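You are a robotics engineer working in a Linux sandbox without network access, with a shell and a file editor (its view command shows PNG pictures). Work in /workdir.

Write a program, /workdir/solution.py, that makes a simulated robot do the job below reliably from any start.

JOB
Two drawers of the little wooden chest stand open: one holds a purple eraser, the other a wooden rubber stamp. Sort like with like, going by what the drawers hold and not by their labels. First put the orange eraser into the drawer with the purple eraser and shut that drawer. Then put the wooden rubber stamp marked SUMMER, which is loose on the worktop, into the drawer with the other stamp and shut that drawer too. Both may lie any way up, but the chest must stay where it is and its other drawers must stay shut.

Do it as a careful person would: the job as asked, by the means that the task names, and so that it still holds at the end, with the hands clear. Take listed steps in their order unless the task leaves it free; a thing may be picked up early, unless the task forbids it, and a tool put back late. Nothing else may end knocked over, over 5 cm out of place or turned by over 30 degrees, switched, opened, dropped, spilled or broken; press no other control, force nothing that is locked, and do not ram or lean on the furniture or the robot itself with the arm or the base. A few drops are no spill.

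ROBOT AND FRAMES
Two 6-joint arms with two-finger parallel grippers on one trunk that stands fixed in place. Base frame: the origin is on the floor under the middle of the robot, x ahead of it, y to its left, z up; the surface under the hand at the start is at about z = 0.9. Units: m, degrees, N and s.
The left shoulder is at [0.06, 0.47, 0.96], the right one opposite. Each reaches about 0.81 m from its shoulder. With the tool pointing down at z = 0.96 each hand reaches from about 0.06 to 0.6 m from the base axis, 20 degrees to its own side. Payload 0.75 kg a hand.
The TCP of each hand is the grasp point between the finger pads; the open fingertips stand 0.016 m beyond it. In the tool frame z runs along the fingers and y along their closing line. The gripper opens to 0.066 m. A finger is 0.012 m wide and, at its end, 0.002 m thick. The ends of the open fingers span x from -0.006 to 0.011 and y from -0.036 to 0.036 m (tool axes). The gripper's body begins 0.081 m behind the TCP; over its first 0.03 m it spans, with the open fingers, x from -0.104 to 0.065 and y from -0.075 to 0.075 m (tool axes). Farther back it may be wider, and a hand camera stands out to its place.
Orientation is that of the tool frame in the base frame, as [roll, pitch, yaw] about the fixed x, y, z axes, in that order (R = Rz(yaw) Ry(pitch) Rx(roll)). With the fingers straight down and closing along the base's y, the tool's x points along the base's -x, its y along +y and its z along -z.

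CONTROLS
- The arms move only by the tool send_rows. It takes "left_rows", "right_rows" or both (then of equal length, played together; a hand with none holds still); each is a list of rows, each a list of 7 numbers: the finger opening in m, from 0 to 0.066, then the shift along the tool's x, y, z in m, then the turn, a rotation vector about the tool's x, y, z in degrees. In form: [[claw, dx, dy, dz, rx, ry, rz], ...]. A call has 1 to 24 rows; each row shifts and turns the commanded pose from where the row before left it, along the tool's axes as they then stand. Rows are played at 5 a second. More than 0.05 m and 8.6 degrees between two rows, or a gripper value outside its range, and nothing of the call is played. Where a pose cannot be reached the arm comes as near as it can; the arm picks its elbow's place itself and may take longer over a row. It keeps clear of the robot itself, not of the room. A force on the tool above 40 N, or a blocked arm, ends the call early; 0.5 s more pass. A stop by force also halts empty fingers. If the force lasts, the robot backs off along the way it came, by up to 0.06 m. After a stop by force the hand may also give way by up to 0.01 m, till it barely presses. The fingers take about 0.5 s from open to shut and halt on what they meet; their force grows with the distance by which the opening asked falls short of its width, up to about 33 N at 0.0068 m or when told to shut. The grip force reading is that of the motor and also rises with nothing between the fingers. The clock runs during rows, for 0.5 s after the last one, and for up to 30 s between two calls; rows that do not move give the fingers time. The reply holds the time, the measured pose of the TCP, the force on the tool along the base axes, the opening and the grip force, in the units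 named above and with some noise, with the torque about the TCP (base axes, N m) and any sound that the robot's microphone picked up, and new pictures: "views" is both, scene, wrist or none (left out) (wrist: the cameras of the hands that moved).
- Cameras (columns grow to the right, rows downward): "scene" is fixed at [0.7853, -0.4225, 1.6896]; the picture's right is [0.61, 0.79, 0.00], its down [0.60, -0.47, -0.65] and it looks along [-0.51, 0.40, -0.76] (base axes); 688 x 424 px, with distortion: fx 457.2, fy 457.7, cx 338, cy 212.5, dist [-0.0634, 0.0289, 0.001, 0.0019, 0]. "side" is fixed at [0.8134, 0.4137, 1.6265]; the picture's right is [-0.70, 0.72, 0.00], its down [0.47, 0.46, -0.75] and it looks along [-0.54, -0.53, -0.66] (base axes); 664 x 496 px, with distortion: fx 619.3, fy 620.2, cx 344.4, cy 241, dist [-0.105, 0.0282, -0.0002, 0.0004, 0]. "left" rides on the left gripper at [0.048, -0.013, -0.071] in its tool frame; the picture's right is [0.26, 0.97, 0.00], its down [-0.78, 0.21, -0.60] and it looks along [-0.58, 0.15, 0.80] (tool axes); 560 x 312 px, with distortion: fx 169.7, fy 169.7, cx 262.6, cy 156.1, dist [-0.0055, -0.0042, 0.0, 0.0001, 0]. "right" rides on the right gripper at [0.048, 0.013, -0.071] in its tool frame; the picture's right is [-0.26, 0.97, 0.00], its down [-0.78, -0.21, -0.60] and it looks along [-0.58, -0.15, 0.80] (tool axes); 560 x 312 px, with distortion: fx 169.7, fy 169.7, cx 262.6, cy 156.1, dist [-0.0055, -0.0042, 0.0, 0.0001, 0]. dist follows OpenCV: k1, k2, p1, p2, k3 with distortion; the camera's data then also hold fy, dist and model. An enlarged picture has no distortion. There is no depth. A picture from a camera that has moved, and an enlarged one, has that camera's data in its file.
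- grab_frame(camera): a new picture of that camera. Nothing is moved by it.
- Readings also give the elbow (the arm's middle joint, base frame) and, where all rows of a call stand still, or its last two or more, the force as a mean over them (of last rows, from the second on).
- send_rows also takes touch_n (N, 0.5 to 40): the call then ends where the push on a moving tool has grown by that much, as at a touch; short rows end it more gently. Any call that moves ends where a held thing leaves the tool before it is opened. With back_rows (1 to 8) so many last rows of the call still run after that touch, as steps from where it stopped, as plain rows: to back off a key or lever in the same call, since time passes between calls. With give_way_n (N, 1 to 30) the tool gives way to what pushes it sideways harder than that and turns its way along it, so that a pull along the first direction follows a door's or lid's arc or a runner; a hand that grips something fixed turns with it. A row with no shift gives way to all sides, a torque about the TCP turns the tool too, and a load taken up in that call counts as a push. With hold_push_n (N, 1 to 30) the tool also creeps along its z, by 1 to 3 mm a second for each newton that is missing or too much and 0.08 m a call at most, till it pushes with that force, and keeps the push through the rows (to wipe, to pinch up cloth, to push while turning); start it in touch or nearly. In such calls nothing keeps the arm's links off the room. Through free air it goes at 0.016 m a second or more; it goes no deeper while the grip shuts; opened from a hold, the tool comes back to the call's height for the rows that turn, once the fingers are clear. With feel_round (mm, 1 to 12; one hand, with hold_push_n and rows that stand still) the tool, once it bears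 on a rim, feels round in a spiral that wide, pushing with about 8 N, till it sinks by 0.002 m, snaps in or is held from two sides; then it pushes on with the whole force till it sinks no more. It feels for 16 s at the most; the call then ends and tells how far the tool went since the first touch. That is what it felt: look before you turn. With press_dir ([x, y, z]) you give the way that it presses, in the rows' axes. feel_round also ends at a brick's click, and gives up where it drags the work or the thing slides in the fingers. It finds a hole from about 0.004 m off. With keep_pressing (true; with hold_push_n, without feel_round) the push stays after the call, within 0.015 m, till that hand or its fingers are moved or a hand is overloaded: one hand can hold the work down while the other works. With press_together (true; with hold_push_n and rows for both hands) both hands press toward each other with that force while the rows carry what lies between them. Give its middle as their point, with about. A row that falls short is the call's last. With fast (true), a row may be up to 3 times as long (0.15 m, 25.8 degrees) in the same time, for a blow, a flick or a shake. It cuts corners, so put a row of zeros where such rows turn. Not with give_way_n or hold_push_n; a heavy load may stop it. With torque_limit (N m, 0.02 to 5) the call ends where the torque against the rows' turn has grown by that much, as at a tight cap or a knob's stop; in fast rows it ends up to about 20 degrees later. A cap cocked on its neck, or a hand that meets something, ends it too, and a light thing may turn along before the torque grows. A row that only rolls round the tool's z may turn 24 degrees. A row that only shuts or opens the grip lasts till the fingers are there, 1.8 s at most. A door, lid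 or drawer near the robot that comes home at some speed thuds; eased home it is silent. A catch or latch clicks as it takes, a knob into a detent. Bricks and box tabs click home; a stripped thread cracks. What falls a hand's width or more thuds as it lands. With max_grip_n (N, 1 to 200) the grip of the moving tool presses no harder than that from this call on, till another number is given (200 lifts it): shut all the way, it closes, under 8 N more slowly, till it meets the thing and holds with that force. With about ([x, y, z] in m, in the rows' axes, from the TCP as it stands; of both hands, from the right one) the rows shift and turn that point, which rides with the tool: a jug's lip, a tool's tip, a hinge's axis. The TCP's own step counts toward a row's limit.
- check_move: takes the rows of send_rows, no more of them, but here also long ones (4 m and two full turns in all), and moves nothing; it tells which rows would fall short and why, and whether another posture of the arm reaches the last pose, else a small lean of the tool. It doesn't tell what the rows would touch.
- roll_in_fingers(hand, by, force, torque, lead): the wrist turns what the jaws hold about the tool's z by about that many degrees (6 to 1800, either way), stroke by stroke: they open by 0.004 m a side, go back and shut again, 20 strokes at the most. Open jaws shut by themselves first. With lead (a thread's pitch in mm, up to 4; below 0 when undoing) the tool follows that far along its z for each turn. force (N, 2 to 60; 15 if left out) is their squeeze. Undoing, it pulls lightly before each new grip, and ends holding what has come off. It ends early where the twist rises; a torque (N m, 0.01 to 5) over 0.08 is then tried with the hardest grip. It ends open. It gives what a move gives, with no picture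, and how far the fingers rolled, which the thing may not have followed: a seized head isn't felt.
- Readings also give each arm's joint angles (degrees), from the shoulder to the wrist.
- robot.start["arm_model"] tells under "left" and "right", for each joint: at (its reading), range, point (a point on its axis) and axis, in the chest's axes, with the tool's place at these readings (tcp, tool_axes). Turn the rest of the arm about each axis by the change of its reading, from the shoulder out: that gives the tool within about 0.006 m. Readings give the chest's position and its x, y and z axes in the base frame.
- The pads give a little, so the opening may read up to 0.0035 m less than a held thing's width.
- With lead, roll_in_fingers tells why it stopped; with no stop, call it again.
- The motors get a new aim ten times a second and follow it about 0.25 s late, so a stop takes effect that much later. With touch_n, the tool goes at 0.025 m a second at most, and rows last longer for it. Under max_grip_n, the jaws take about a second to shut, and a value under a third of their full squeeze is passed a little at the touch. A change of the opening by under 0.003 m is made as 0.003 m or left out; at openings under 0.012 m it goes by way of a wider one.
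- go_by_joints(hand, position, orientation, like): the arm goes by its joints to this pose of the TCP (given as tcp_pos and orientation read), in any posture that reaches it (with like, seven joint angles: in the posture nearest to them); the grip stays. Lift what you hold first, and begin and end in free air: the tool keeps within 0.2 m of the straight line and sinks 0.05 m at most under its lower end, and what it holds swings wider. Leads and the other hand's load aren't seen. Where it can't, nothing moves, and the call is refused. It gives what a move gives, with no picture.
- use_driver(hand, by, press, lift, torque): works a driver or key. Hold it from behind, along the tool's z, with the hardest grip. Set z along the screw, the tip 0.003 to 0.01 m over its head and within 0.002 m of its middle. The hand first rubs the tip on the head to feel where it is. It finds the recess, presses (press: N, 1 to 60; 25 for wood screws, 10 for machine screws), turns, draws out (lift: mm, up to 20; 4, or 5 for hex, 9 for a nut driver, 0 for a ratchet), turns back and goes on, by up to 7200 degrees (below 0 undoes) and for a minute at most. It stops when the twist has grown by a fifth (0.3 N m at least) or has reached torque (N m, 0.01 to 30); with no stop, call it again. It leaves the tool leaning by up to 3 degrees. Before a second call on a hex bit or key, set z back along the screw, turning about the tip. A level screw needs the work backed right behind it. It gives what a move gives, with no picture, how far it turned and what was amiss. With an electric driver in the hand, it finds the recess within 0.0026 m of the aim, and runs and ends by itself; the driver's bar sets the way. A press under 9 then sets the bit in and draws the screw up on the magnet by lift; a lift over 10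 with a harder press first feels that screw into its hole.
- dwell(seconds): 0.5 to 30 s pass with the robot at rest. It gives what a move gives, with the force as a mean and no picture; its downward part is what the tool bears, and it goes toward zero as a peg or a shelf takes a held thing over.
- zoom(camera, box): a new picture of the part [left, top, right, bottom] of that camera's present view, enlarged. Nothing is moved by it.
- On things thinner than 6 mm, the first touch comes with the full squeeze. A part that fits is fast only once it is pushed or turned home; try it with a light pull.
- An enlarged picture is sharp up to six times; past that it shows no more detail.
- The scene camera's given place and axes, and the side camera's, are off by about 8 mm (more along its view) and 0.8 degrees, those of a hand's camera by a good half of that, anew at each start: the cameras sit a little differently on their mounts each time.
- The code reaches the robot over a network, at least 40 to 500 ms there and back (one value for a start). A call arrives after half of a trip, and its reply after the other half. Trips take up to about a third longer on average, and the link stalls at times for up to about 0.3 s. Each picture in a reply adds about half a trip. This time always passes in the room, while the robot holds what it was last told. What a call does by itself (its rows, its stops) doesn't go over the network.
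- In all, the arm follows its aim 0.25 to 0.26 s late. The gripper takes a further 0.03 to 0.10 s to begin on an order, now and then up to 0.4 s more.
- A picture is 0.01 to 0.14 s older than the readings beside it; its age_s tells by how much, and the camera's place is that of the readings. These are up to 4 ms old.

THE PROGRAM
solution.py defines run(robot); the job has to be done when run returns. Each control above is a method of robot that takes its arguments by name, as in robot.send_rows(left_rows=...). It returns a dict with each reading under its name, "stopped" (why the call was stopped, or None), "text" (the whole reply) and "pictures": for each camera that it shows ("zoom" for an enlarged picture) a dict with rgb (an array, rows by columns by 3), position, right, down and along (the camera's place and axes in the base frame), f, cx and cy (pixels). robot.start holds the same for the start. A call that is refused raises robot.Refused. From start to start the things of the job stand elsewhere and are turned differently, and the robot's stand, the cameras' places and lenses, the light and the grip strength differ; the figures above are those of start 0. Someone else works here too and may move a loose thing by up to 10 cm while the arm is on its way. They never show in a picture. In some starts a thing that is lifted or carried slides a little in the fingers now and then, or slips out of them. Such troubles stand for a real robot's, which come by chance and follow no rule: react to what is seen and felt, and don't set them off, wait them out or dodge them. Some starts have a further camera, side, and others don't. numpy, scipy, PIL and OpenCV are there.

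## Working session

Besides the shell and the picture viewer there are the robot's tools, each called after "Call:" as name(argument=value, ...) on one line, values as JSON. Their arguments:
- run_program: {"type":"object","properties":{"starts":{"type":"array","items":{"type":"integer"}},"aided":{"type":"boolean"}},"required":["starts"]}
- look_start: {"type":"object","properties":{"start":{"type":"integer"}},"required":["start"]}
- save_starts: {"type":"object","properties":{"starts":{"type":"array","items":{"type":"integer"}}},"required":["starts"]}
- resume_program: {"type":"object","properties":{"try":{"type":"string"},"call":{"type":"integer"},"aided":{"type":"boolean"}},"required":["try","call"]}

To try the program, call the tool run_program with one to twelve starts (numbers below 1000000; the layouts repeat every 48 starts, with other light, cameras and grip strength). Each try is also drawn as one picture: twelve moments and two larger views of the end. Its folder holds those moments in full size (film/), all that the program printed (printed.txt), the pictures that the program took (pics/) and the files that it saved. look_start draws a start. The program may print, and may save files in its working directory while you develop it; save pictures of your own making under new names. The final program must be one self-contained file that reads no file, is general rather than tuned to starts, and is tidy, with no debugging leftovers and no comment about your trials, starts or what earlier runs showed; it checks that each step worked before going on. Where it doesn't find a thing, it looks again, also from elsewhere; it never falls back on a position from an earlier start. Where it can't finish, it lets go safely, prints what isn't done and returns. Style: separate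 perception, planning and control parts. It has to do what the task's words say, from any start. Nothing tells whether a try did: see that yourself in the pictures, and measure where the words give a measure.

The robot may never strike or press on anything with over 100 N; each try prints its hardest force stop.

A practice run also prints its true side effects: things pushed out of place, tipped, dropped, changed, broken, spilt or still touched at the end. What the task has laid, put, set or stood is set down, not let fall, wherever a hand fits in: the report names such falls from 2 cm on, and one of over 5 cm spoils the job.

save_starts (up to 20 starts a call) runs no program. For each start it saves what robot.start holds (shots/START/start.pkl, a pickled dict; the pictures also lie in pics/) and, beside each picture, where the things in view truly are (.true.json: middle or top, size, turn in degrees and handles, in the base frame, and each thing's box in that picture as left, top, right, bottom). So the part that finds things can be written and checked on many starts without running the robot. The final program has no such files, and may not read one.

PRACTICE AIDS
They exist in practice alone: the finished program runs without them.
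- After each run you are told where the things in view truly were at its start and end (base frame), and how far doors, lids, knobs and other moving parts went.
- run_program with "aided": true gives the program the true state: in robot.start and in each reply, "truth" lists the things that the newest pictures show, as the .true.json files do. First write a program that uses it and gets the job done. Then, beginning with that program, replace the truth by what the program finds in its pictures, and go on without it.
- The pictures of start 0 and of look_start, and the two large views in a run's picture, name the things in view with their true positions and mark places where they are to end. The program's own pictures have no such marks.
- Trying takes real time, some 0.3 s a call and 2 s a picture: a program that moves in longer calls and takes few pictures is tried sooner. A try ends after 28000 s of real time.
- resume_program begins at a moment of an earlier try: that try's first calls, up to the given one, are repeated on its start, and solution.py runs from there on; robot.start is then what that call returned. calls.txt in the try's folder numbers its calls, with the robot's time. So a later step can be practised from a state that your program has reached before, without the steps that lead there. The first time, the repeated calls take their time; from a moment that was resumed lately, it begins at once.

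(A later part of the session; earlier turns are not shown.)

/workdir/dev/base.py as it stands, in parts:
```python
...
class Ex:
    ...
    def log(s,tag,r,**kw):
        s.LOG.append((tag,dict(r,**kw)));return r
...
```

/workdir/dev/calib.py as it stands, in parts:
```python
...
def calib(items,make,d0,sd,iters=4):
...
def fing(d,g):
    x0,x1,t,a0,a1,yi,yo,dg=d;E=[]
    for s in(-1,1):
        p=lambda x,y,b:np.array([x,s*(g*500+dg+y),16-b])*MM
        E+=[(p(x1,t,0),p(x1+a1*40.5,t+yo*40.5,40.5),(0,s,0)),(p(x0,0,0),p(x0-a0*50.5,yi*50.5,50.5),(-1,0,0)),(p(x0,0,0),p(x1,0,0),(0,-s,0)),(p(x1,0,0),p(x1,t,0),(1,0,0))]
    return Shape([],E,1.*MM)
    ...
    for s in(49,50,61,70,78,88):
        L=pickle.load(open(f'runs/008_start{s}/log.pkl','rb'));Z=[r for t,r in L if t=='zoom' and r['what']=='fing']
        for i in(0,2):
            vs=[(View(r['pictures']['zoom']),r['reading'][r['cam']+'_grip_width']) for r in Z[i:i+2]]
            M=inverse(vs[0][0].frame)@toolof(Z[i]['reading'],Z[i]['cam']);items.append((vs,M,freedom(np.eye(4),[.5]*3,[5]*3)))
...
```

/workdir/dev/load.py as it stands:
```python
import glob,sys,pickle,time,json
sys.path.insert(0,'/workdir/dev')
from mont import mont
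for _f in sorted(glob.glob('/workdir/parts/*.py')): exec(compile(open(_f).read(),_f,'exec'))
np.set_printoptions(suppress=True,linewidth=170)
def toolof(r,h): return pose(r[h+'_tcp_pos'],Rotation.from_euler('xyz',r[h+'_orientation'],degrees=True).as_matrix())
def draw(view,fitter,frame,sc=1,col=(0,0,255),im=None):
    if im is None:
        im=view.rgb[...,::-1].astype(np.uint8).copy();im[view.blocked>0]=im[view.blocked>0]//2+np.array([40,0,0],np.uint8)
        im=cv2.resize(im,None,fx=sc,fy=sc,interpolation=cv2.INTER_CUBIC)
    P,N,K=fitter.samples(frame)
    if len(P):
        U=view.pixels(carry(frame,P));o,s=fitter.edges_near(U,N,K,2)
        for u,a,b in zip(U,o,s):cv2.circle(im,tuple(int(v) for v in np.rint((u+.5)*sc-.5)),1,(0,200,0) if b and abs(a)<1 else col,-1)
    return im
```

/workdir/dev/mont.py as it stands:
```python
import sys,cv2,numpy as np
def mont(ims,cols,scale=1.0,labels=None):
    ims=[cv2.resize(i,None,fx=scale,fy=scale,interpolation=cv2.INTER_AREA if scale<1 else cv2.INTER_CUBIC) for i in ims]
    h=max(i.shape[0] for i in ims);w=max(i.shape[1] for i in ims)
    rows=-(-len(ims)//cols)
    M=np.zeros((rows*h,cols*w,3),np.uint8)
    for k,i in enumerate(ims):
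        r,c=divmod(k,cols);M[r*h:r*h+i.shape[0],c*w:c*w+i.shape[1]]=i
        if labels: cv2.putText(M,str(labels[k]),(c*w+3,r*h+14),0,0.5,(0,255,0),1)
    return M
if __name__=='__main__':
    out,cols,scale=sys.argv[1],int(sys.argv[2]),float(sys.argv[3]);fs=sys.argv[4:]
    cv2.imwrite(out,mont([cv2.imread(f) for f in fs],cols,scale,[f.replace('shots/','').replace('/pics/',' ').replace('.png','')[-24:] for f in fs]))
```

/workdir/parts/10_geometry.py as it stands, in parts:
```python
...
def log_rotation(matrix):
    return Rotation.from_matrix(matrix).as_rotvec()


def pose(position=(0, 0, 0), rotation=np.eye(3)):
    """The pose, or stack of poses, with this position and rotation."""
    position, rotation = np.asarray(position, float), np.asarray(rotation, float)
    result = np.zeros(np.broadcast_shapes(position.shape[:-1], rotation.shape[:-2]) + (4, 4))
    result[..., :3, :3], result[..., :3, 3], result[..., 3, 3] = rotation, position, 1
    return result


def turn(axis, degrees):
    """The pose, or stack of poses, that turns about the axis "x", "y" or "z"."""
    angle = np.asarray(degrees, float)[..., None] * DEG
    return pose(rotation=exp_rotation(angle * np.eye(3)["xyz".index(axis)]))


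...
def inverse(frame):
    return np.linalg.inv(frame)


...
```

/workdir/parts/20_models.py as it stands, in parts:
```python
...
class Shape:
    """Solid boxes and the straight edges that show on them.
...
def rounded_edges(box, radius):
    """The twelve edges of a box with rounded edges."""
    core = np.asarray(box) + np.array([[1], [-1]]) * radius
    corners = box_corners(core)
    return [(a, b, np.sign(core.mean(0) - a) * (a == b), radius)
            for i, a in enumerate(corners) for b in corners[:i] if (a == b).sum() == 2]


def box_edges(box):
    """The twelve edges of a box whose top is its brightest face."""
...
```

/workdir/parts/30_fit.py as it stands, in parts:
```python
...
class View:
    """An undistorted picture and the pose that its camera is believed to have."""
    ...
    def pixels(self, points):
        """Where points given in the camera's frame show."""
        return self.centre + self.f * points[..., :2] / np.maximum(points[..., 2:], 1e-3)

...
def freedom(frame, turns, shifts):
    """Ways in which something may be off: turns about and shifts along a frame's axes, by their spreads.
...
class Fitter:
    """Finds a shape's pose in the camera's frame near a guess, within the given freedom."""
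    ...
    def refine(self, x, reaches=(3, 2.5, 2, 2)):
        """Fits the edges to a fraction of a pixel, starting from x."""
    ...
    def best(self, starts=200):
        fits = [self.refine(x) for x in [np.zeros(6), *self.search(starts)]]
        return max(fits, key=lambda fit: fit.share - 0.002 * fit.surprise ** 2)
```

View /tmp/m.png

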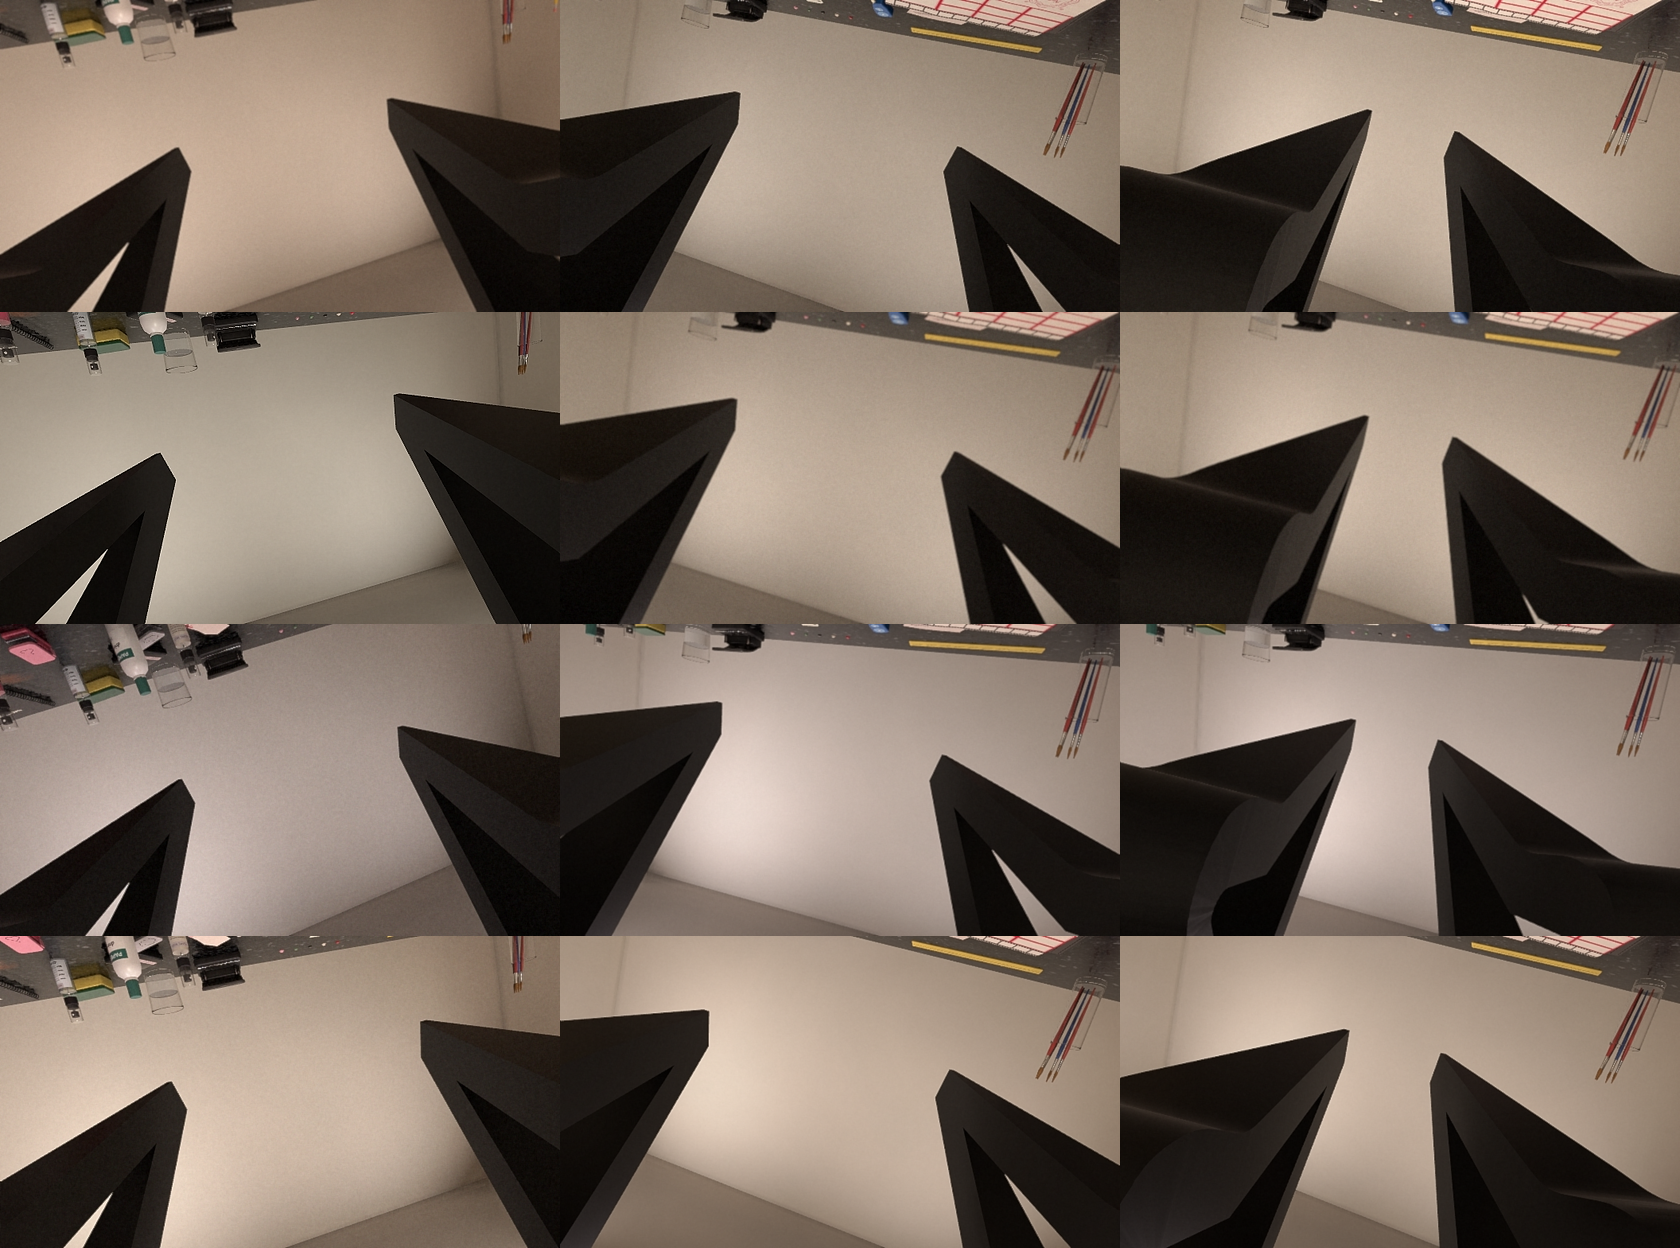

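```bash
cd /workdir; cat > dev/calf.py <<'E'
__name__='x'
exec(open('/workdir/dev/calib.py').read())
items=[];d0=[-1.6,8.2,1.64,.355,.20,.097,.445,0]
for s in(49,50,61,70,78,88):
    L=pickle.load(open(f'runs/008_start{s}/log.pkl','rb'));Z=[r for t,r in L if t=='zoom' and r['what']=='fing']
    for i in(0,2):
        vs=[(View(r['pictures']['zoom']),r['reading'][r['cam']+'_grip_width']) for r in Z[i:i+2]]
        M=inverse(vs[0][0].frame)@toolof(Z[i]['reading'],Z[i]['cam'])
        p=dict(Z[i]['pictures']['zoom']);l=p['rgb'].mean(2);thr=.42*np.percentile(l,70)
        p['rgb']=np.repeat(np.clip((l-thr)*10+100,30,200)[...,None],3,2)
        t=time.time();f=Fitter(View(p),fing(d0,vs[0][1]),M,freedom(inverse(np.eye(4)),[1]*3,[7]*3)).best(400)
        print(s,i,round(f.share,2),round(f.surprise,1),round(thr),round(time.time()-t,2))
        items.append((vs,f.frame,freedom(np.eye(4),[.6]*3,[6]*3),M))
import types
old=Fitter.best
Fitter.best=lambda self,n=0:self.refine(np.zeros(6))
d,F=calib([i[:3] for i in items],fing,d0,[1,1,.5,.05,.05,.03,.05,1],8)
for (vs,_,w,M),f in zip(items,F):print(np.round(inverse(M)[:3,3]*1000,1),np.round((inverse(f)-inverse(M))[:3,3]*1000,1),np.round(log_rotation(f[:3,:3].T@M[:3,:3])/DEG,2))
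cv2.imwrite('/tmp/m.png',mont([draw(v,Fitter(v,fing(d,a),M,w),f) for (vs,_,w,M),f in list(zip(items,F))[:2] for v,a in vs],2))
E
python dev/calf.py
```

```text
49 0 0.87 1.3 68 0.31
49 2 0.95 0.8 63 0.24
50 0 0.93 1.0 67 0.23
50 2 0.9 1.2 65 0.22
61 0 0.94 1.7 65 0.24
61 2 0.91 0.8 68 0.26
70 0 0.92 1.7 74 0.26
70 2 0.92 1.2 70 0.23
78 0 0.91 1.0 73 0.24
78 2 0.93 1.0 61 0.25
88 0 0.95 0.9 76 0.25
88 2 0.94 1.0 67 0.24
dims [-1.608  8.206  1.666  0.362  0.196  0.099  0.449 -0.049] 
 +- [0.656 0.656 0.067 0.004 0.003 0.001 0.004 0.022] 
 share [0.93 0.95 0.9  0.91 0.92 0.94 0.89 0.93 0.93 0.92 0.93 0.93]
[ 49.8  12.  -71.3] [ 5.5  3.1 -4. ] [ 0.3   0.35 -0.2 ]
[ 48.9 -13.1 -72.2] [ 4.  -1.2  0.2] [ 0.39 -0.01 -0.29]
[ 49.5  12.1 -71. ] [-2.   3.2  4. ] [ 0.18 -0.09  0.43]
[ 49.  -13.5 -72.2] [ 2.8 -1.5  0.1] [-0.8  -0.26 -0.29]
[ 49.7  12.  -71.2] [5.7 2.5 0.1] [0.56 0.24 0.76]
[ 48.9 -13.5 -72.4] [ 1.2  4.1 -2. ] [-0.25  0.28  0.31]
[ 49.8  11.6 -71.2] [-2.4 -1.2  9.3] [0.41 0.06 0.32]
[ 48.9 -13.4 -72.4] [-2.1  5.3  5.6] [-0.18  0.08 -0.02]
[ 50.   12.1 -71.1] [ 1.3  2.6 -0.9] [0.08 0.53 0.25]
[ 48.8 -13.3 -72.3] [ 0.6 -0.6 -2.5] [-0.78 -0.32  0.23]
[ 49.5  12.1 -71.1] [ 1.6  3.9 -0.8] [0.   0.03 0.46]
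[ 48.8 -13.2 -72.2] [ 1.  -2.9  5.1] [-0.26  0.31 -0.2 ]
```

View /tmp/m.png

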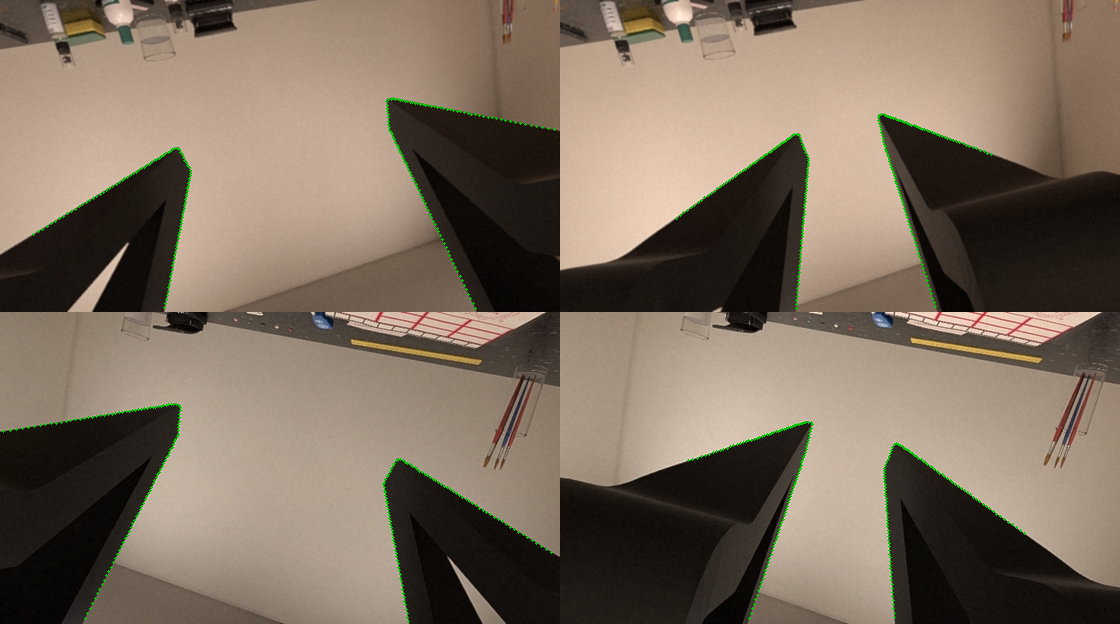

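```bash
cd /workdir
cat > /tmp/a.py <<'E'
exec(open('/workdir/dev/load.py').read())
ims=[]
for s in(49,61,88):
    L=pickle.load(open(f'runs/008_start{s}/log.pkl','rb'))
    for w in('eraser','stamp'):
        Z=[r for t,r in L if t=='zoom' and r['what']==w]
        ims+=[cv2.resize(z['pictures']['zoom']['rgb'][...,::-1],(560,312)) for z in Z]+[np.zeros((312,560,3),np.uint8)]*(3-len(Z))
    print([r for t,r in L if t=='truth'][0])
cv2.imwrite('/tmp/m.png',mont(ims,3,.9))
E
python /tmp/a.py
```

```text
{'eraser': {'name': 'eraser', 'centre': [0.448, -0.165, 0.906], 'size': [0.062, 0.022, 0.012], 'yaw': -20.0, 'tilt': 0, 'foot_top_z': [0.9, 0.912]}, 'stamp': {'name': 'summer stamp', 'centre': [0.406, 0.243, 0.913], 'size': [0.054, 0.028, 0.026], 'yaw': 16.0, 'tilt': 0, 'foot_top_z': [0.9, 0.926]}}
{'eraser': {'name': 'eraser', 'centre': [0.344, -0.252, 0.906], 'size': [0.062, 0.022, 0.012], 'yaw': 96.0, 'tilt': 0, 'foot_top_z': [0.9, 0.912]}, 'stamp': {'name': 'summer stamp', 'centre': [0.405, 0.153, 0.913], 'size': [0.054, 0.028, 0.026], 'yaw': 139.0, 'tilt': 0, 'foot_top_z': [0.9, 0.926]}}
{'eraser': {'name': 'eraser', 'centre': [0.323, -0.318, 0.906], 'size': [0.062, 0.022, 0.012], 'yaw': -88.0, 'tilt': 0, 'foot_top_z': [0.9, 0.912]}, 'stamp': {'name': 'summer stamp', 'centre': [0.434, 0.24, 0.913], 'size': [0.054, 0.028, 0.026], 'yaw': 177.0, 'tilt': 0, 'foot_top_z': [0.9, 0.926]}}
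```

View /tmp/m.png

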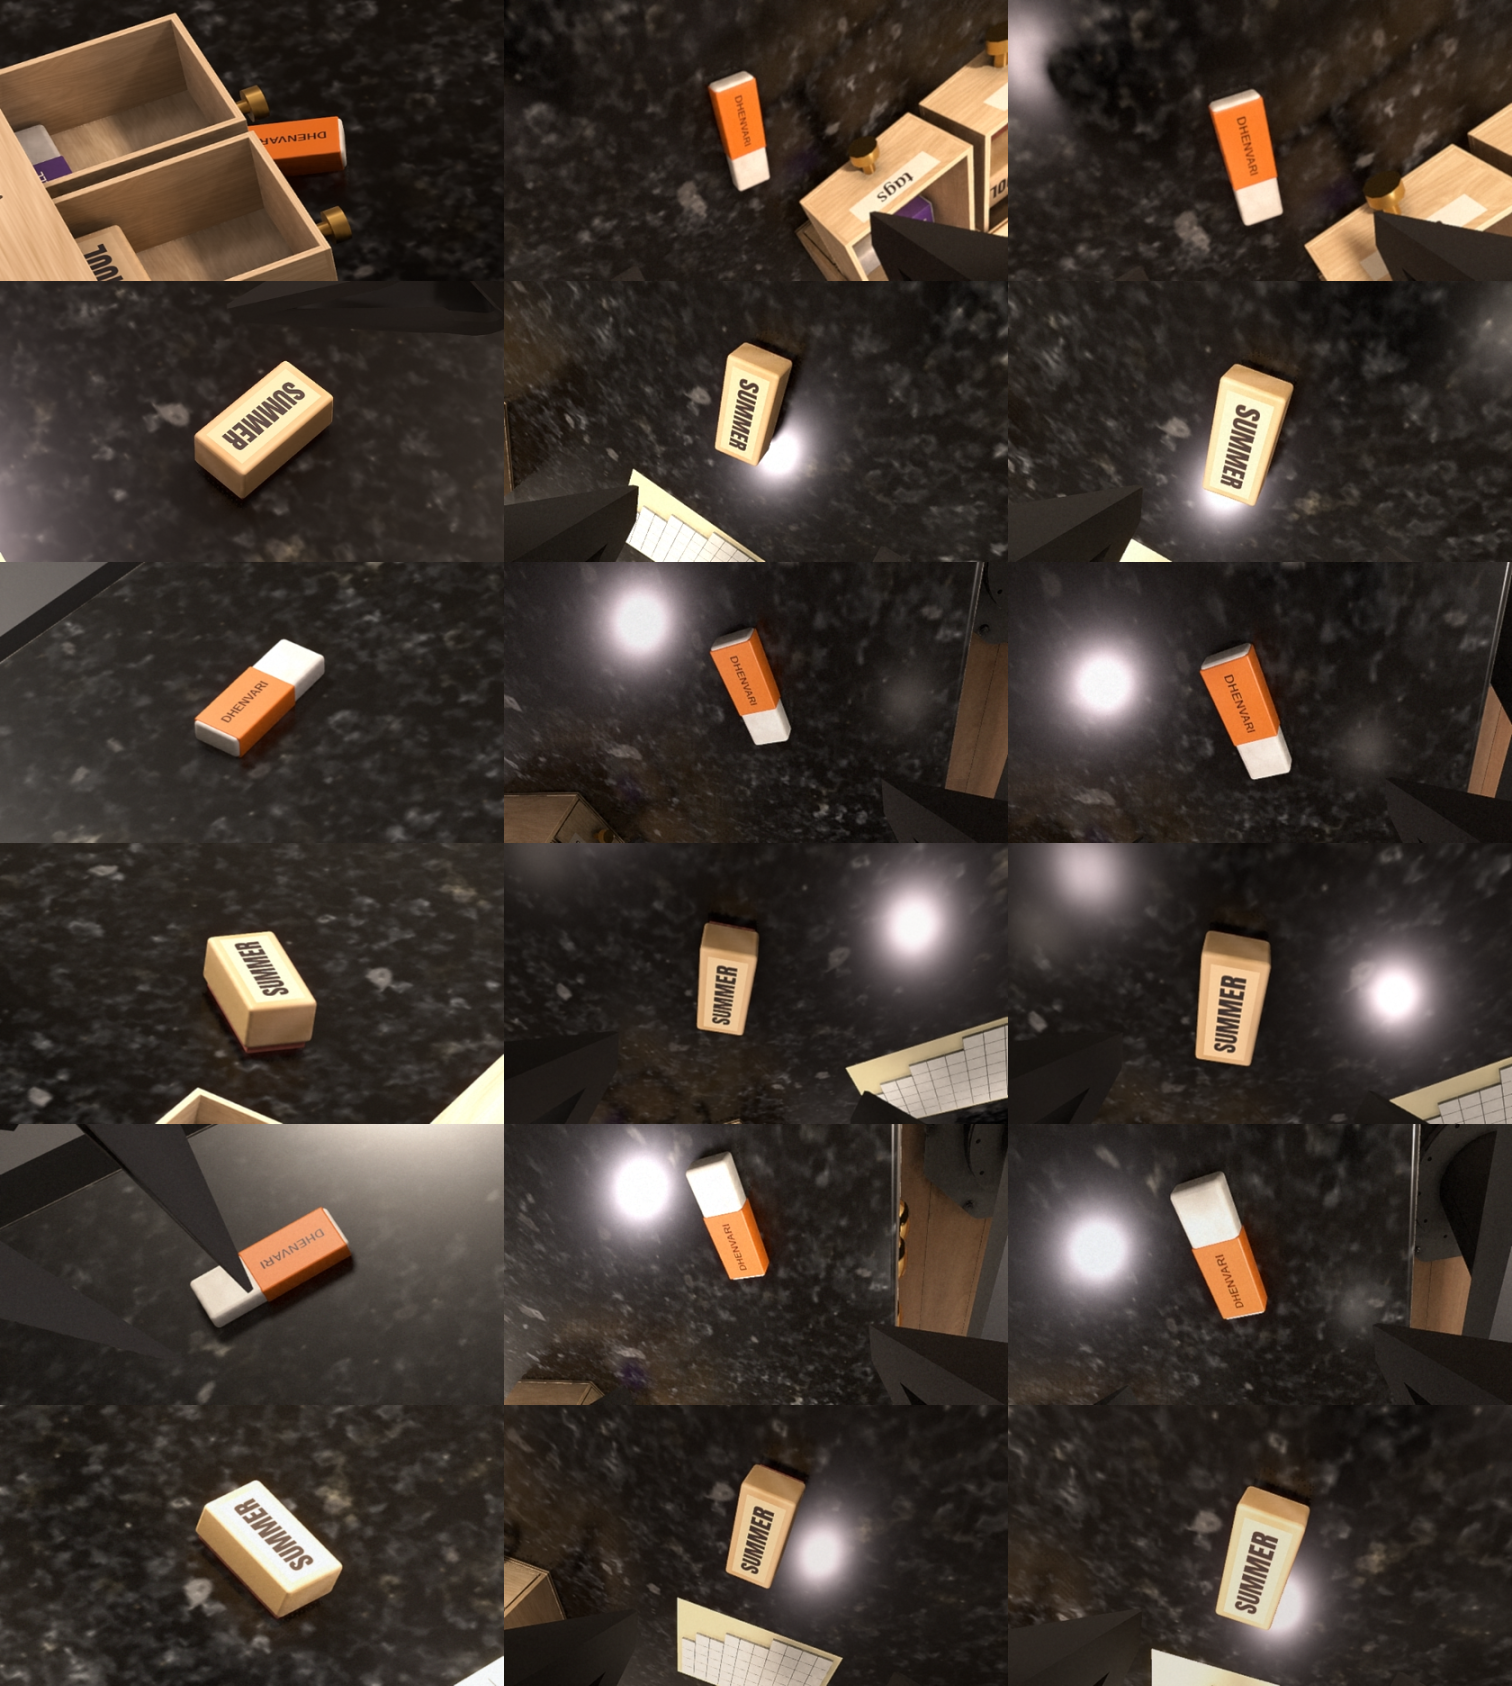

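```bash
cd /workdir; cat > dev/calo.py <<'E'
__name__='x'
exec(open('/workdir/dev/calib.py').read())
def eras(d,a=None):
    s0,s1,w,h,rw,rh,r=np.array(d)*MM
    sl=((s0,-w,-h),(s1,w,h));rb=((-31*MM,-rw,-rh),(31*MM,rw,rh))
    E=[e for e in box_edges(sl)];E=[(a,b,(0,0,0)) if a[0]==b[0] else (a,b,l) for a,b,l in E]
    R=[]
    for a,b,l,rr in rounded_edges(rb,r):
        if a[0]!=b[0]:a,b=np.array([13*MM,*a[1:]]),np.array([29.5*MM,*a[1:]])
        R.append((a,b,l,rr))
    s=Shape([sl,np.array(rb)+np.array([[1],[-1]])*.3*r],E+R,1.7*MM);return s
def stam(d,a=None):
    l,w,zb,r,lx,ly=np.array(d)*MM;t=13*MM
    wd=((-l,-w,zb),(l,w,t))
    lab=[e for e in box_edges(((-lx,-ly,0),(lx,ly,t)))[::3]]
    return Shape([np.array(wd)+np.array([[1],[-1]])*.3*r],rounded_edges(wd,r)+[(a,b,c) for a,b,c in lab],1.7*MM)
for w,make,d0,sd in(('eraser',eras,[-30,11,11,6,10.6,5.6,1.5],[1,1,.05,.05,.3,.3,1]),('stamp',stam,[27,14,-8,2,24,11],[.03,.03,2,1,2,2])):
    items=[]
    for s in(49,50,61,70,78,88):
        L=pickle.load(open(f'runs/008_start{s}/log.pkl','rb'));T=[r for t,r in L if t=='truth'][0][w]
        for z in [r for t,r in L if t=='zoom' and r['what']==w]:
            v=View(z['pictures']['zoom']);best=None
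            for flip in(0,180)[:2 if w=='eraser' else 1]:
                O=pose(T['centre'])@turn('z',T['yaw']+flip);g=inverse(v.frame)@O
                ways=freedom(g,[2]*3,[12]*3);f=Fitter(v,make(d0),g,ways).best(300)
                if best is None or f.share>best[0].share:best=(f,flip)
            f=best[0];print(w,s,z['cam'],best[1],round(f.share,2),np.round(1000*((v.frame@f.frame)[:3,3]-T['centre']),1))
            if f.share>.45:items.append(([(v,None)],f.frame,freedom(f.frame,[2]*3,[12]*3)))
    old=Fitter.best;Fitter.best=lambda self,n=0:self.refine(np.zeros(6))
    d,F=calib(items,make,d0,sd,6);Fitter.best=old
    def crop(v,ft,f):
        im=draw(v,ft,f,2);u=(v.pixels(f[:3,3])*2).astype(int);im=cv2.copyMakeBorder(im,200,200,200,200,0);return im[u[1]+30:u[1]+370,u[0]+30:u[0]+370]
    cv2.imwrite(f'/tmp/{w}.png',mont([crop(vs[0][0],Fitter(vs[0][0],make(d),g,ww),f) for (vs,g,ww),f in list(zip(items,F))[:5]],5))
cv2.imwrite('/tmp/m.png',np.vstack([cv2.imread('/tmp/eraser.png'),cv2.imread('/tmp/stamp.png')]))
E
python dev/calo.py
```

```text
eraser 49 scene 0 0.42 [ -4.   -5.5 -11.9]
eraser 49 right 0 0.65 [ 1.8 -9.6 -2.7]
eraser 49 right 0 0.61 [ 2.4 -9.2  0.4]
eraser 50 scene 0 0.51 [ -3.7  -4.4 -13.6]
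eraser 50 right 0 0.74 [-7.2  1.4  4.6]
eraser 50 right 0 0.6 [-6.3  1.1  4.9]
eraser 61 scene 0 0.66 [0.9 2.9 2.1]
eraser 61 right 0 0.7 [3.9 0.2 2.4]
eraser 61 right 0 0.72 [4.  1.8 1.9]
eraser 70 scene 0 0.64 [-0.3  3.1 -8.8]
eraser 70 right 0 0.67 [-5.6  7.1 15.8]
eraser 70 right 0 0.65 [-3.7  7.9 13.5]
eraser 78 scene 180 0.59 [-10.8  37.1  -2.8]
eraser 78 right 0 0.74 [ 5.2 -1.   4.5]
eraser 78 right 0 0.76 [ 4.4 -0.3  4.1]
eraser 88 scene 0 0.58 [10.6  2.5 13. ]
eraser 88 right 0 0.7 [ 11.9 -16.1   0. ]
eraser 88 right 0 0.7 [ 11.  -12.6   0.5]
dims [-30.017  10.979  11.043   5.962  10.834   5.797   1.621] 
 +- [0.076 0.121 0.024 0.038 0.044 0.103 0.223] 
 share [0.69 0.61 0.51 0.8  0.64 0.74 0.76 0.78 0.62 0.71 0.63 0.6  0.72 0.76 0.61 0.77 0.78]
stamp 49 scene 0 0.54 [0.  7.5 2.6]
stamp 49 left 0 0.62 [ 4.6 -0.3  4.2]
stamp 49 left 0 0.63 [ 6.9 -1.7 -3.7]
stamp 50 scene 0 0.51 [ -5.1  -6.1 -20.4]
stamp 50 left 0 0.55 [-3.7  0.7  9.1]
stamp 50 left 0 0.55 [-3.4 -3.   6. ]
stamp 61 scene 0 0.6 [ 16.7 -30.2  22.4]
stamp 61 left 0 0.53 [ -4.5 -11.    4.9]
stamp 61 left 0 0.53 [ 12.7 -22.4 -21.9]
stamp 70 scene 0 0.63 [  0.6  -3.7 -10. ]
stamp 70 left 0 0.55 [-3.  10.2 12.7]
stamp 70 left 0 0.53 [2.5 4.6 3.1]
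stamp 78 scene 0 0.6 [ 8.5 19.9 18.3]
stamp 78 left 0 0.58 [ 5.   0.8 -1.7]
stamp 78 left 0 0.56 [0.1 7.5 8.2]
stamp 88 scene 0 0.47 [13.1 -9.8 22.4]
stamp 88 left 0 0.57 [ 5.3  2.7 -2.9]
stamp 88 left 0 0.59 [-0.3  4.5  5.3]Traceback (most recent call last):
  File "/workdir/dev/calo.py", line 30, in <module>
    d,F=calib(items,make,d0,sd,6);Fitter.best=old
        ~~~~~^^^^^^^^^^^^^^^^^^^^
  File "<string>", line 20, in calib
IndexError: index 288 is out of bounds for axis 0 with size 288
```

View /tmp/m.png

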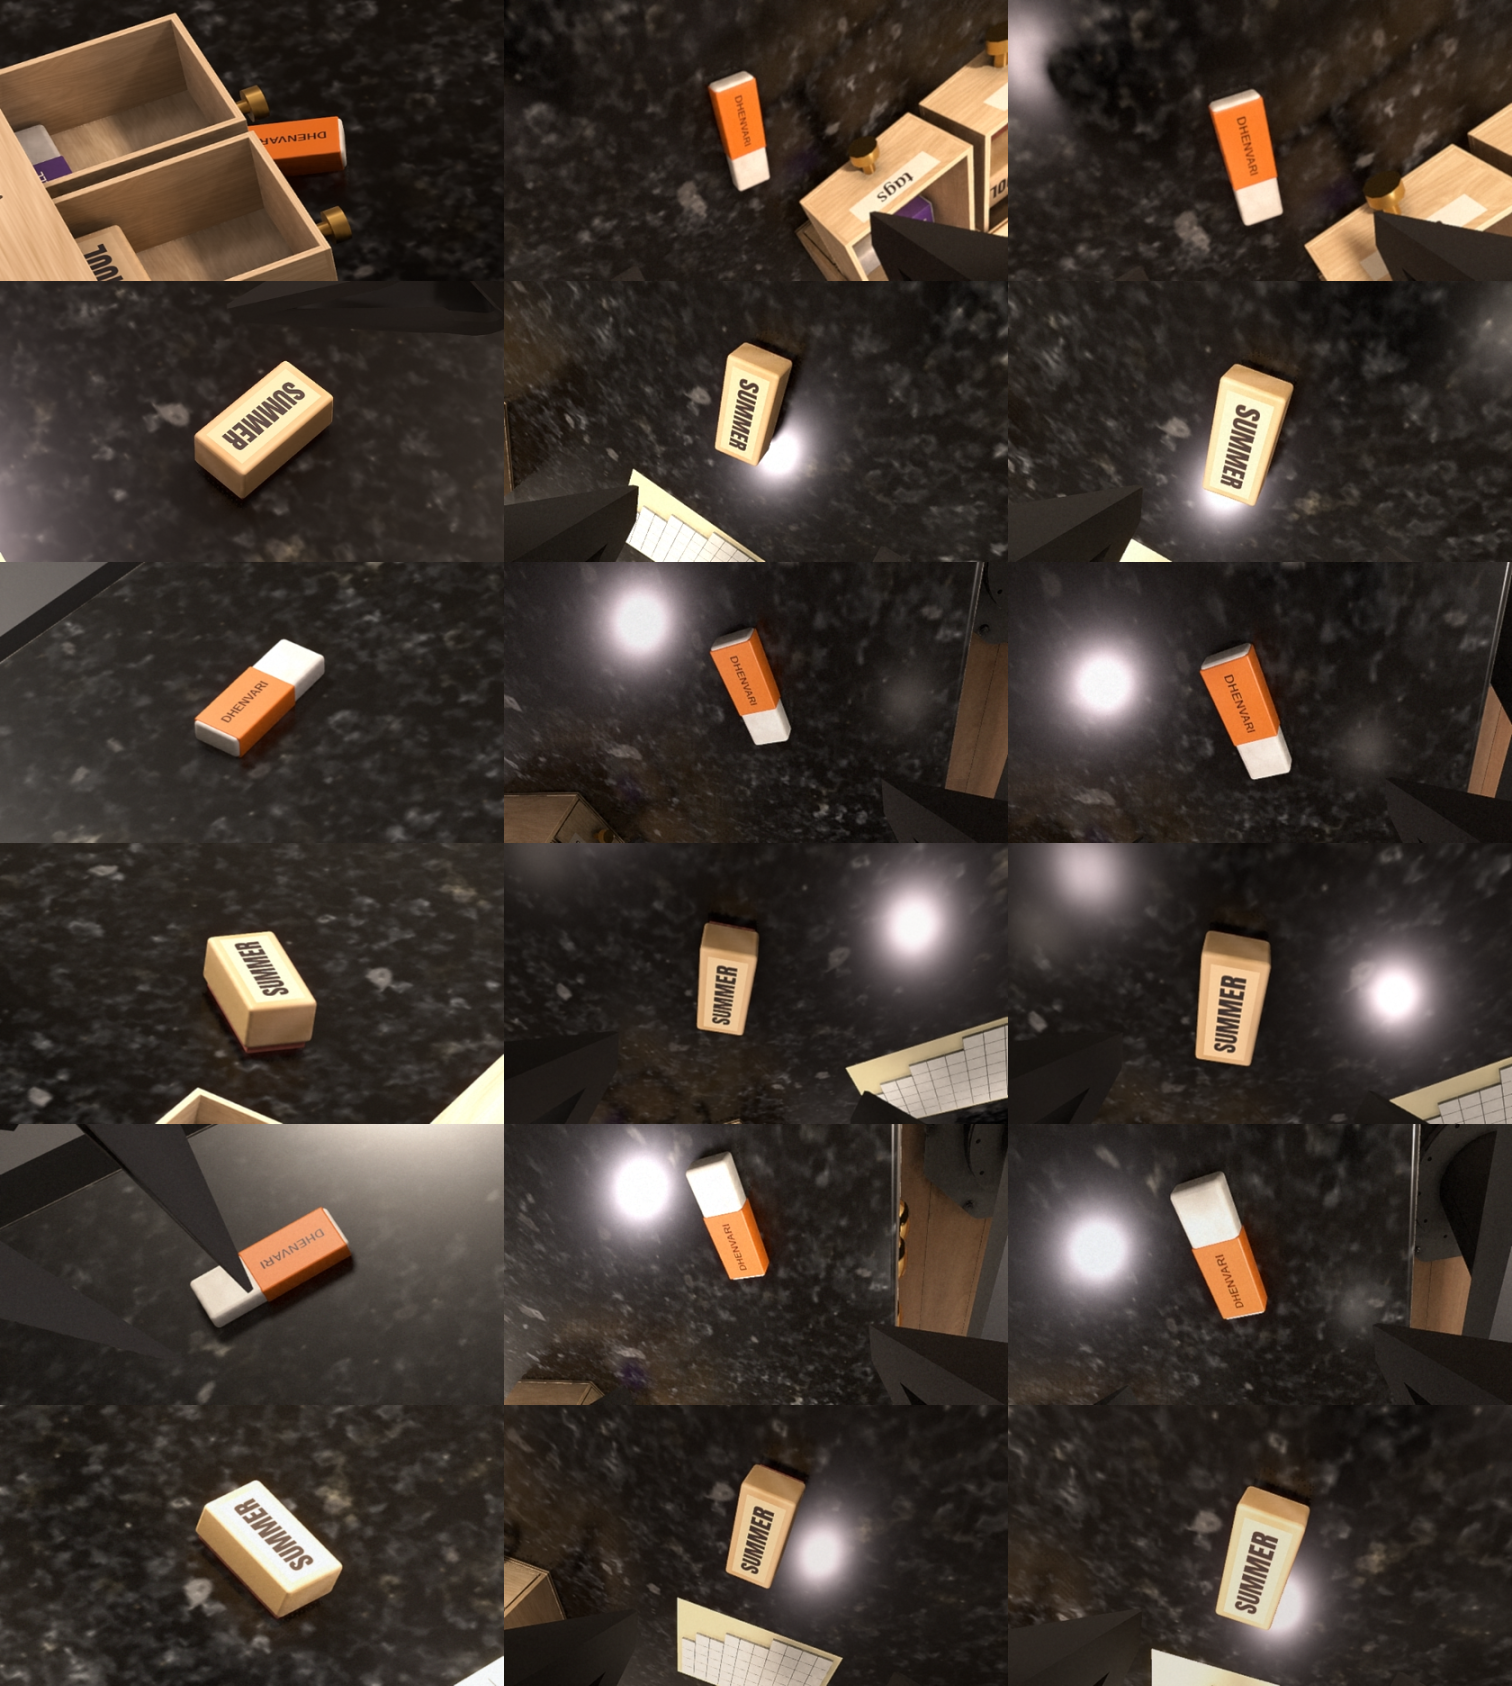

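```bash
cd /workdir; sed -i 's/1\.7\*MM/1.7137*MM/; s/\[27,14,-8,2,24,11\]/[27,14,-7,2,23.5,10.5]/; s/f=best\[0\];print(.*$/f=best[0]/' dev/calo.py; rm /tmp/m.png; python dev/calo.py
```

```text
dims [-30.108  10.746  11.051   5.993  10.859   5.788   1.572] 
 +- [0.07  0.147 0.026 0.039 0.043 0.106 0.223] 
 share [0.71 0.62 0.51 0.81 0.65 0.75 0.75 0.74 0.61 0.72 0.6  0.68 0.71 0.75 0.59 0.76 0.78]
dims [27.007 13.986 -7.072  1.864 23.38  10.042] 
 +- [0.028 0.021 0.126 0.147 0.072 0.03 ] 
 share [0.73 0.8  0.79 0.57 0.69 0.58 0.54 0.82 0.71 0.66 0.72 0.71 0.54 0.81 0.84 0.78 0.72]
```

View /tmp/m.png

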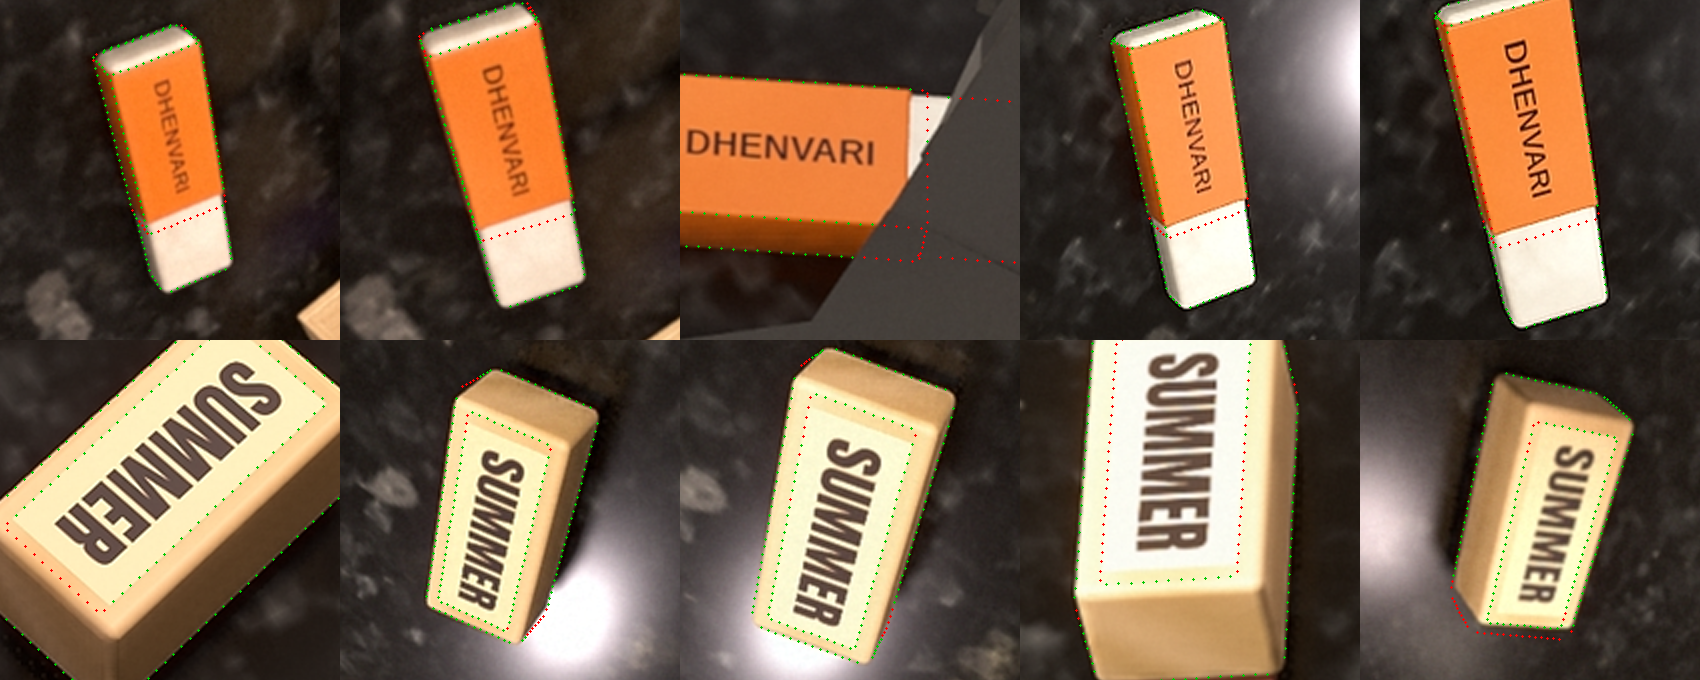

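```bash
cd /workdir; sed -i 's/\[27,14,-7,2,23.5,10.5\]/[27,14,-7,2,22,9.6]/; s/\[-30,11,11,6,10.6,5.6,1.5\]/[-30,8.6,11,6,10.8,5.8,1.5]/' dev/calo.py; rm /tmp/m.png; python dev/calo.py
```

```text
dims [-29.738   8.278  11.112   5.95   11.051   5.88    2.06 ] 
 +- [0.061 0.049 0.022 0.036 0.038 0.096 0.2  ] 
 share [0.79 0.64 0.62 0.91 0.78 0.86 0.88 0.88 0.64 0.87 0.77 0.76 0.8  0.74 0.88 0.87 0.86]
dims [26.987 14.005 -8.78   2.531 22.752  9.878] 
 +- [0.028 0.022 0.13  0.149 0.073 0.029] 
 share [0.95 0.91 0.9  0.48 0.62 0.72 0.95 0.93 0.58 0.95 0.86 0.51 0.95 0.98 0.54 0.75]
```

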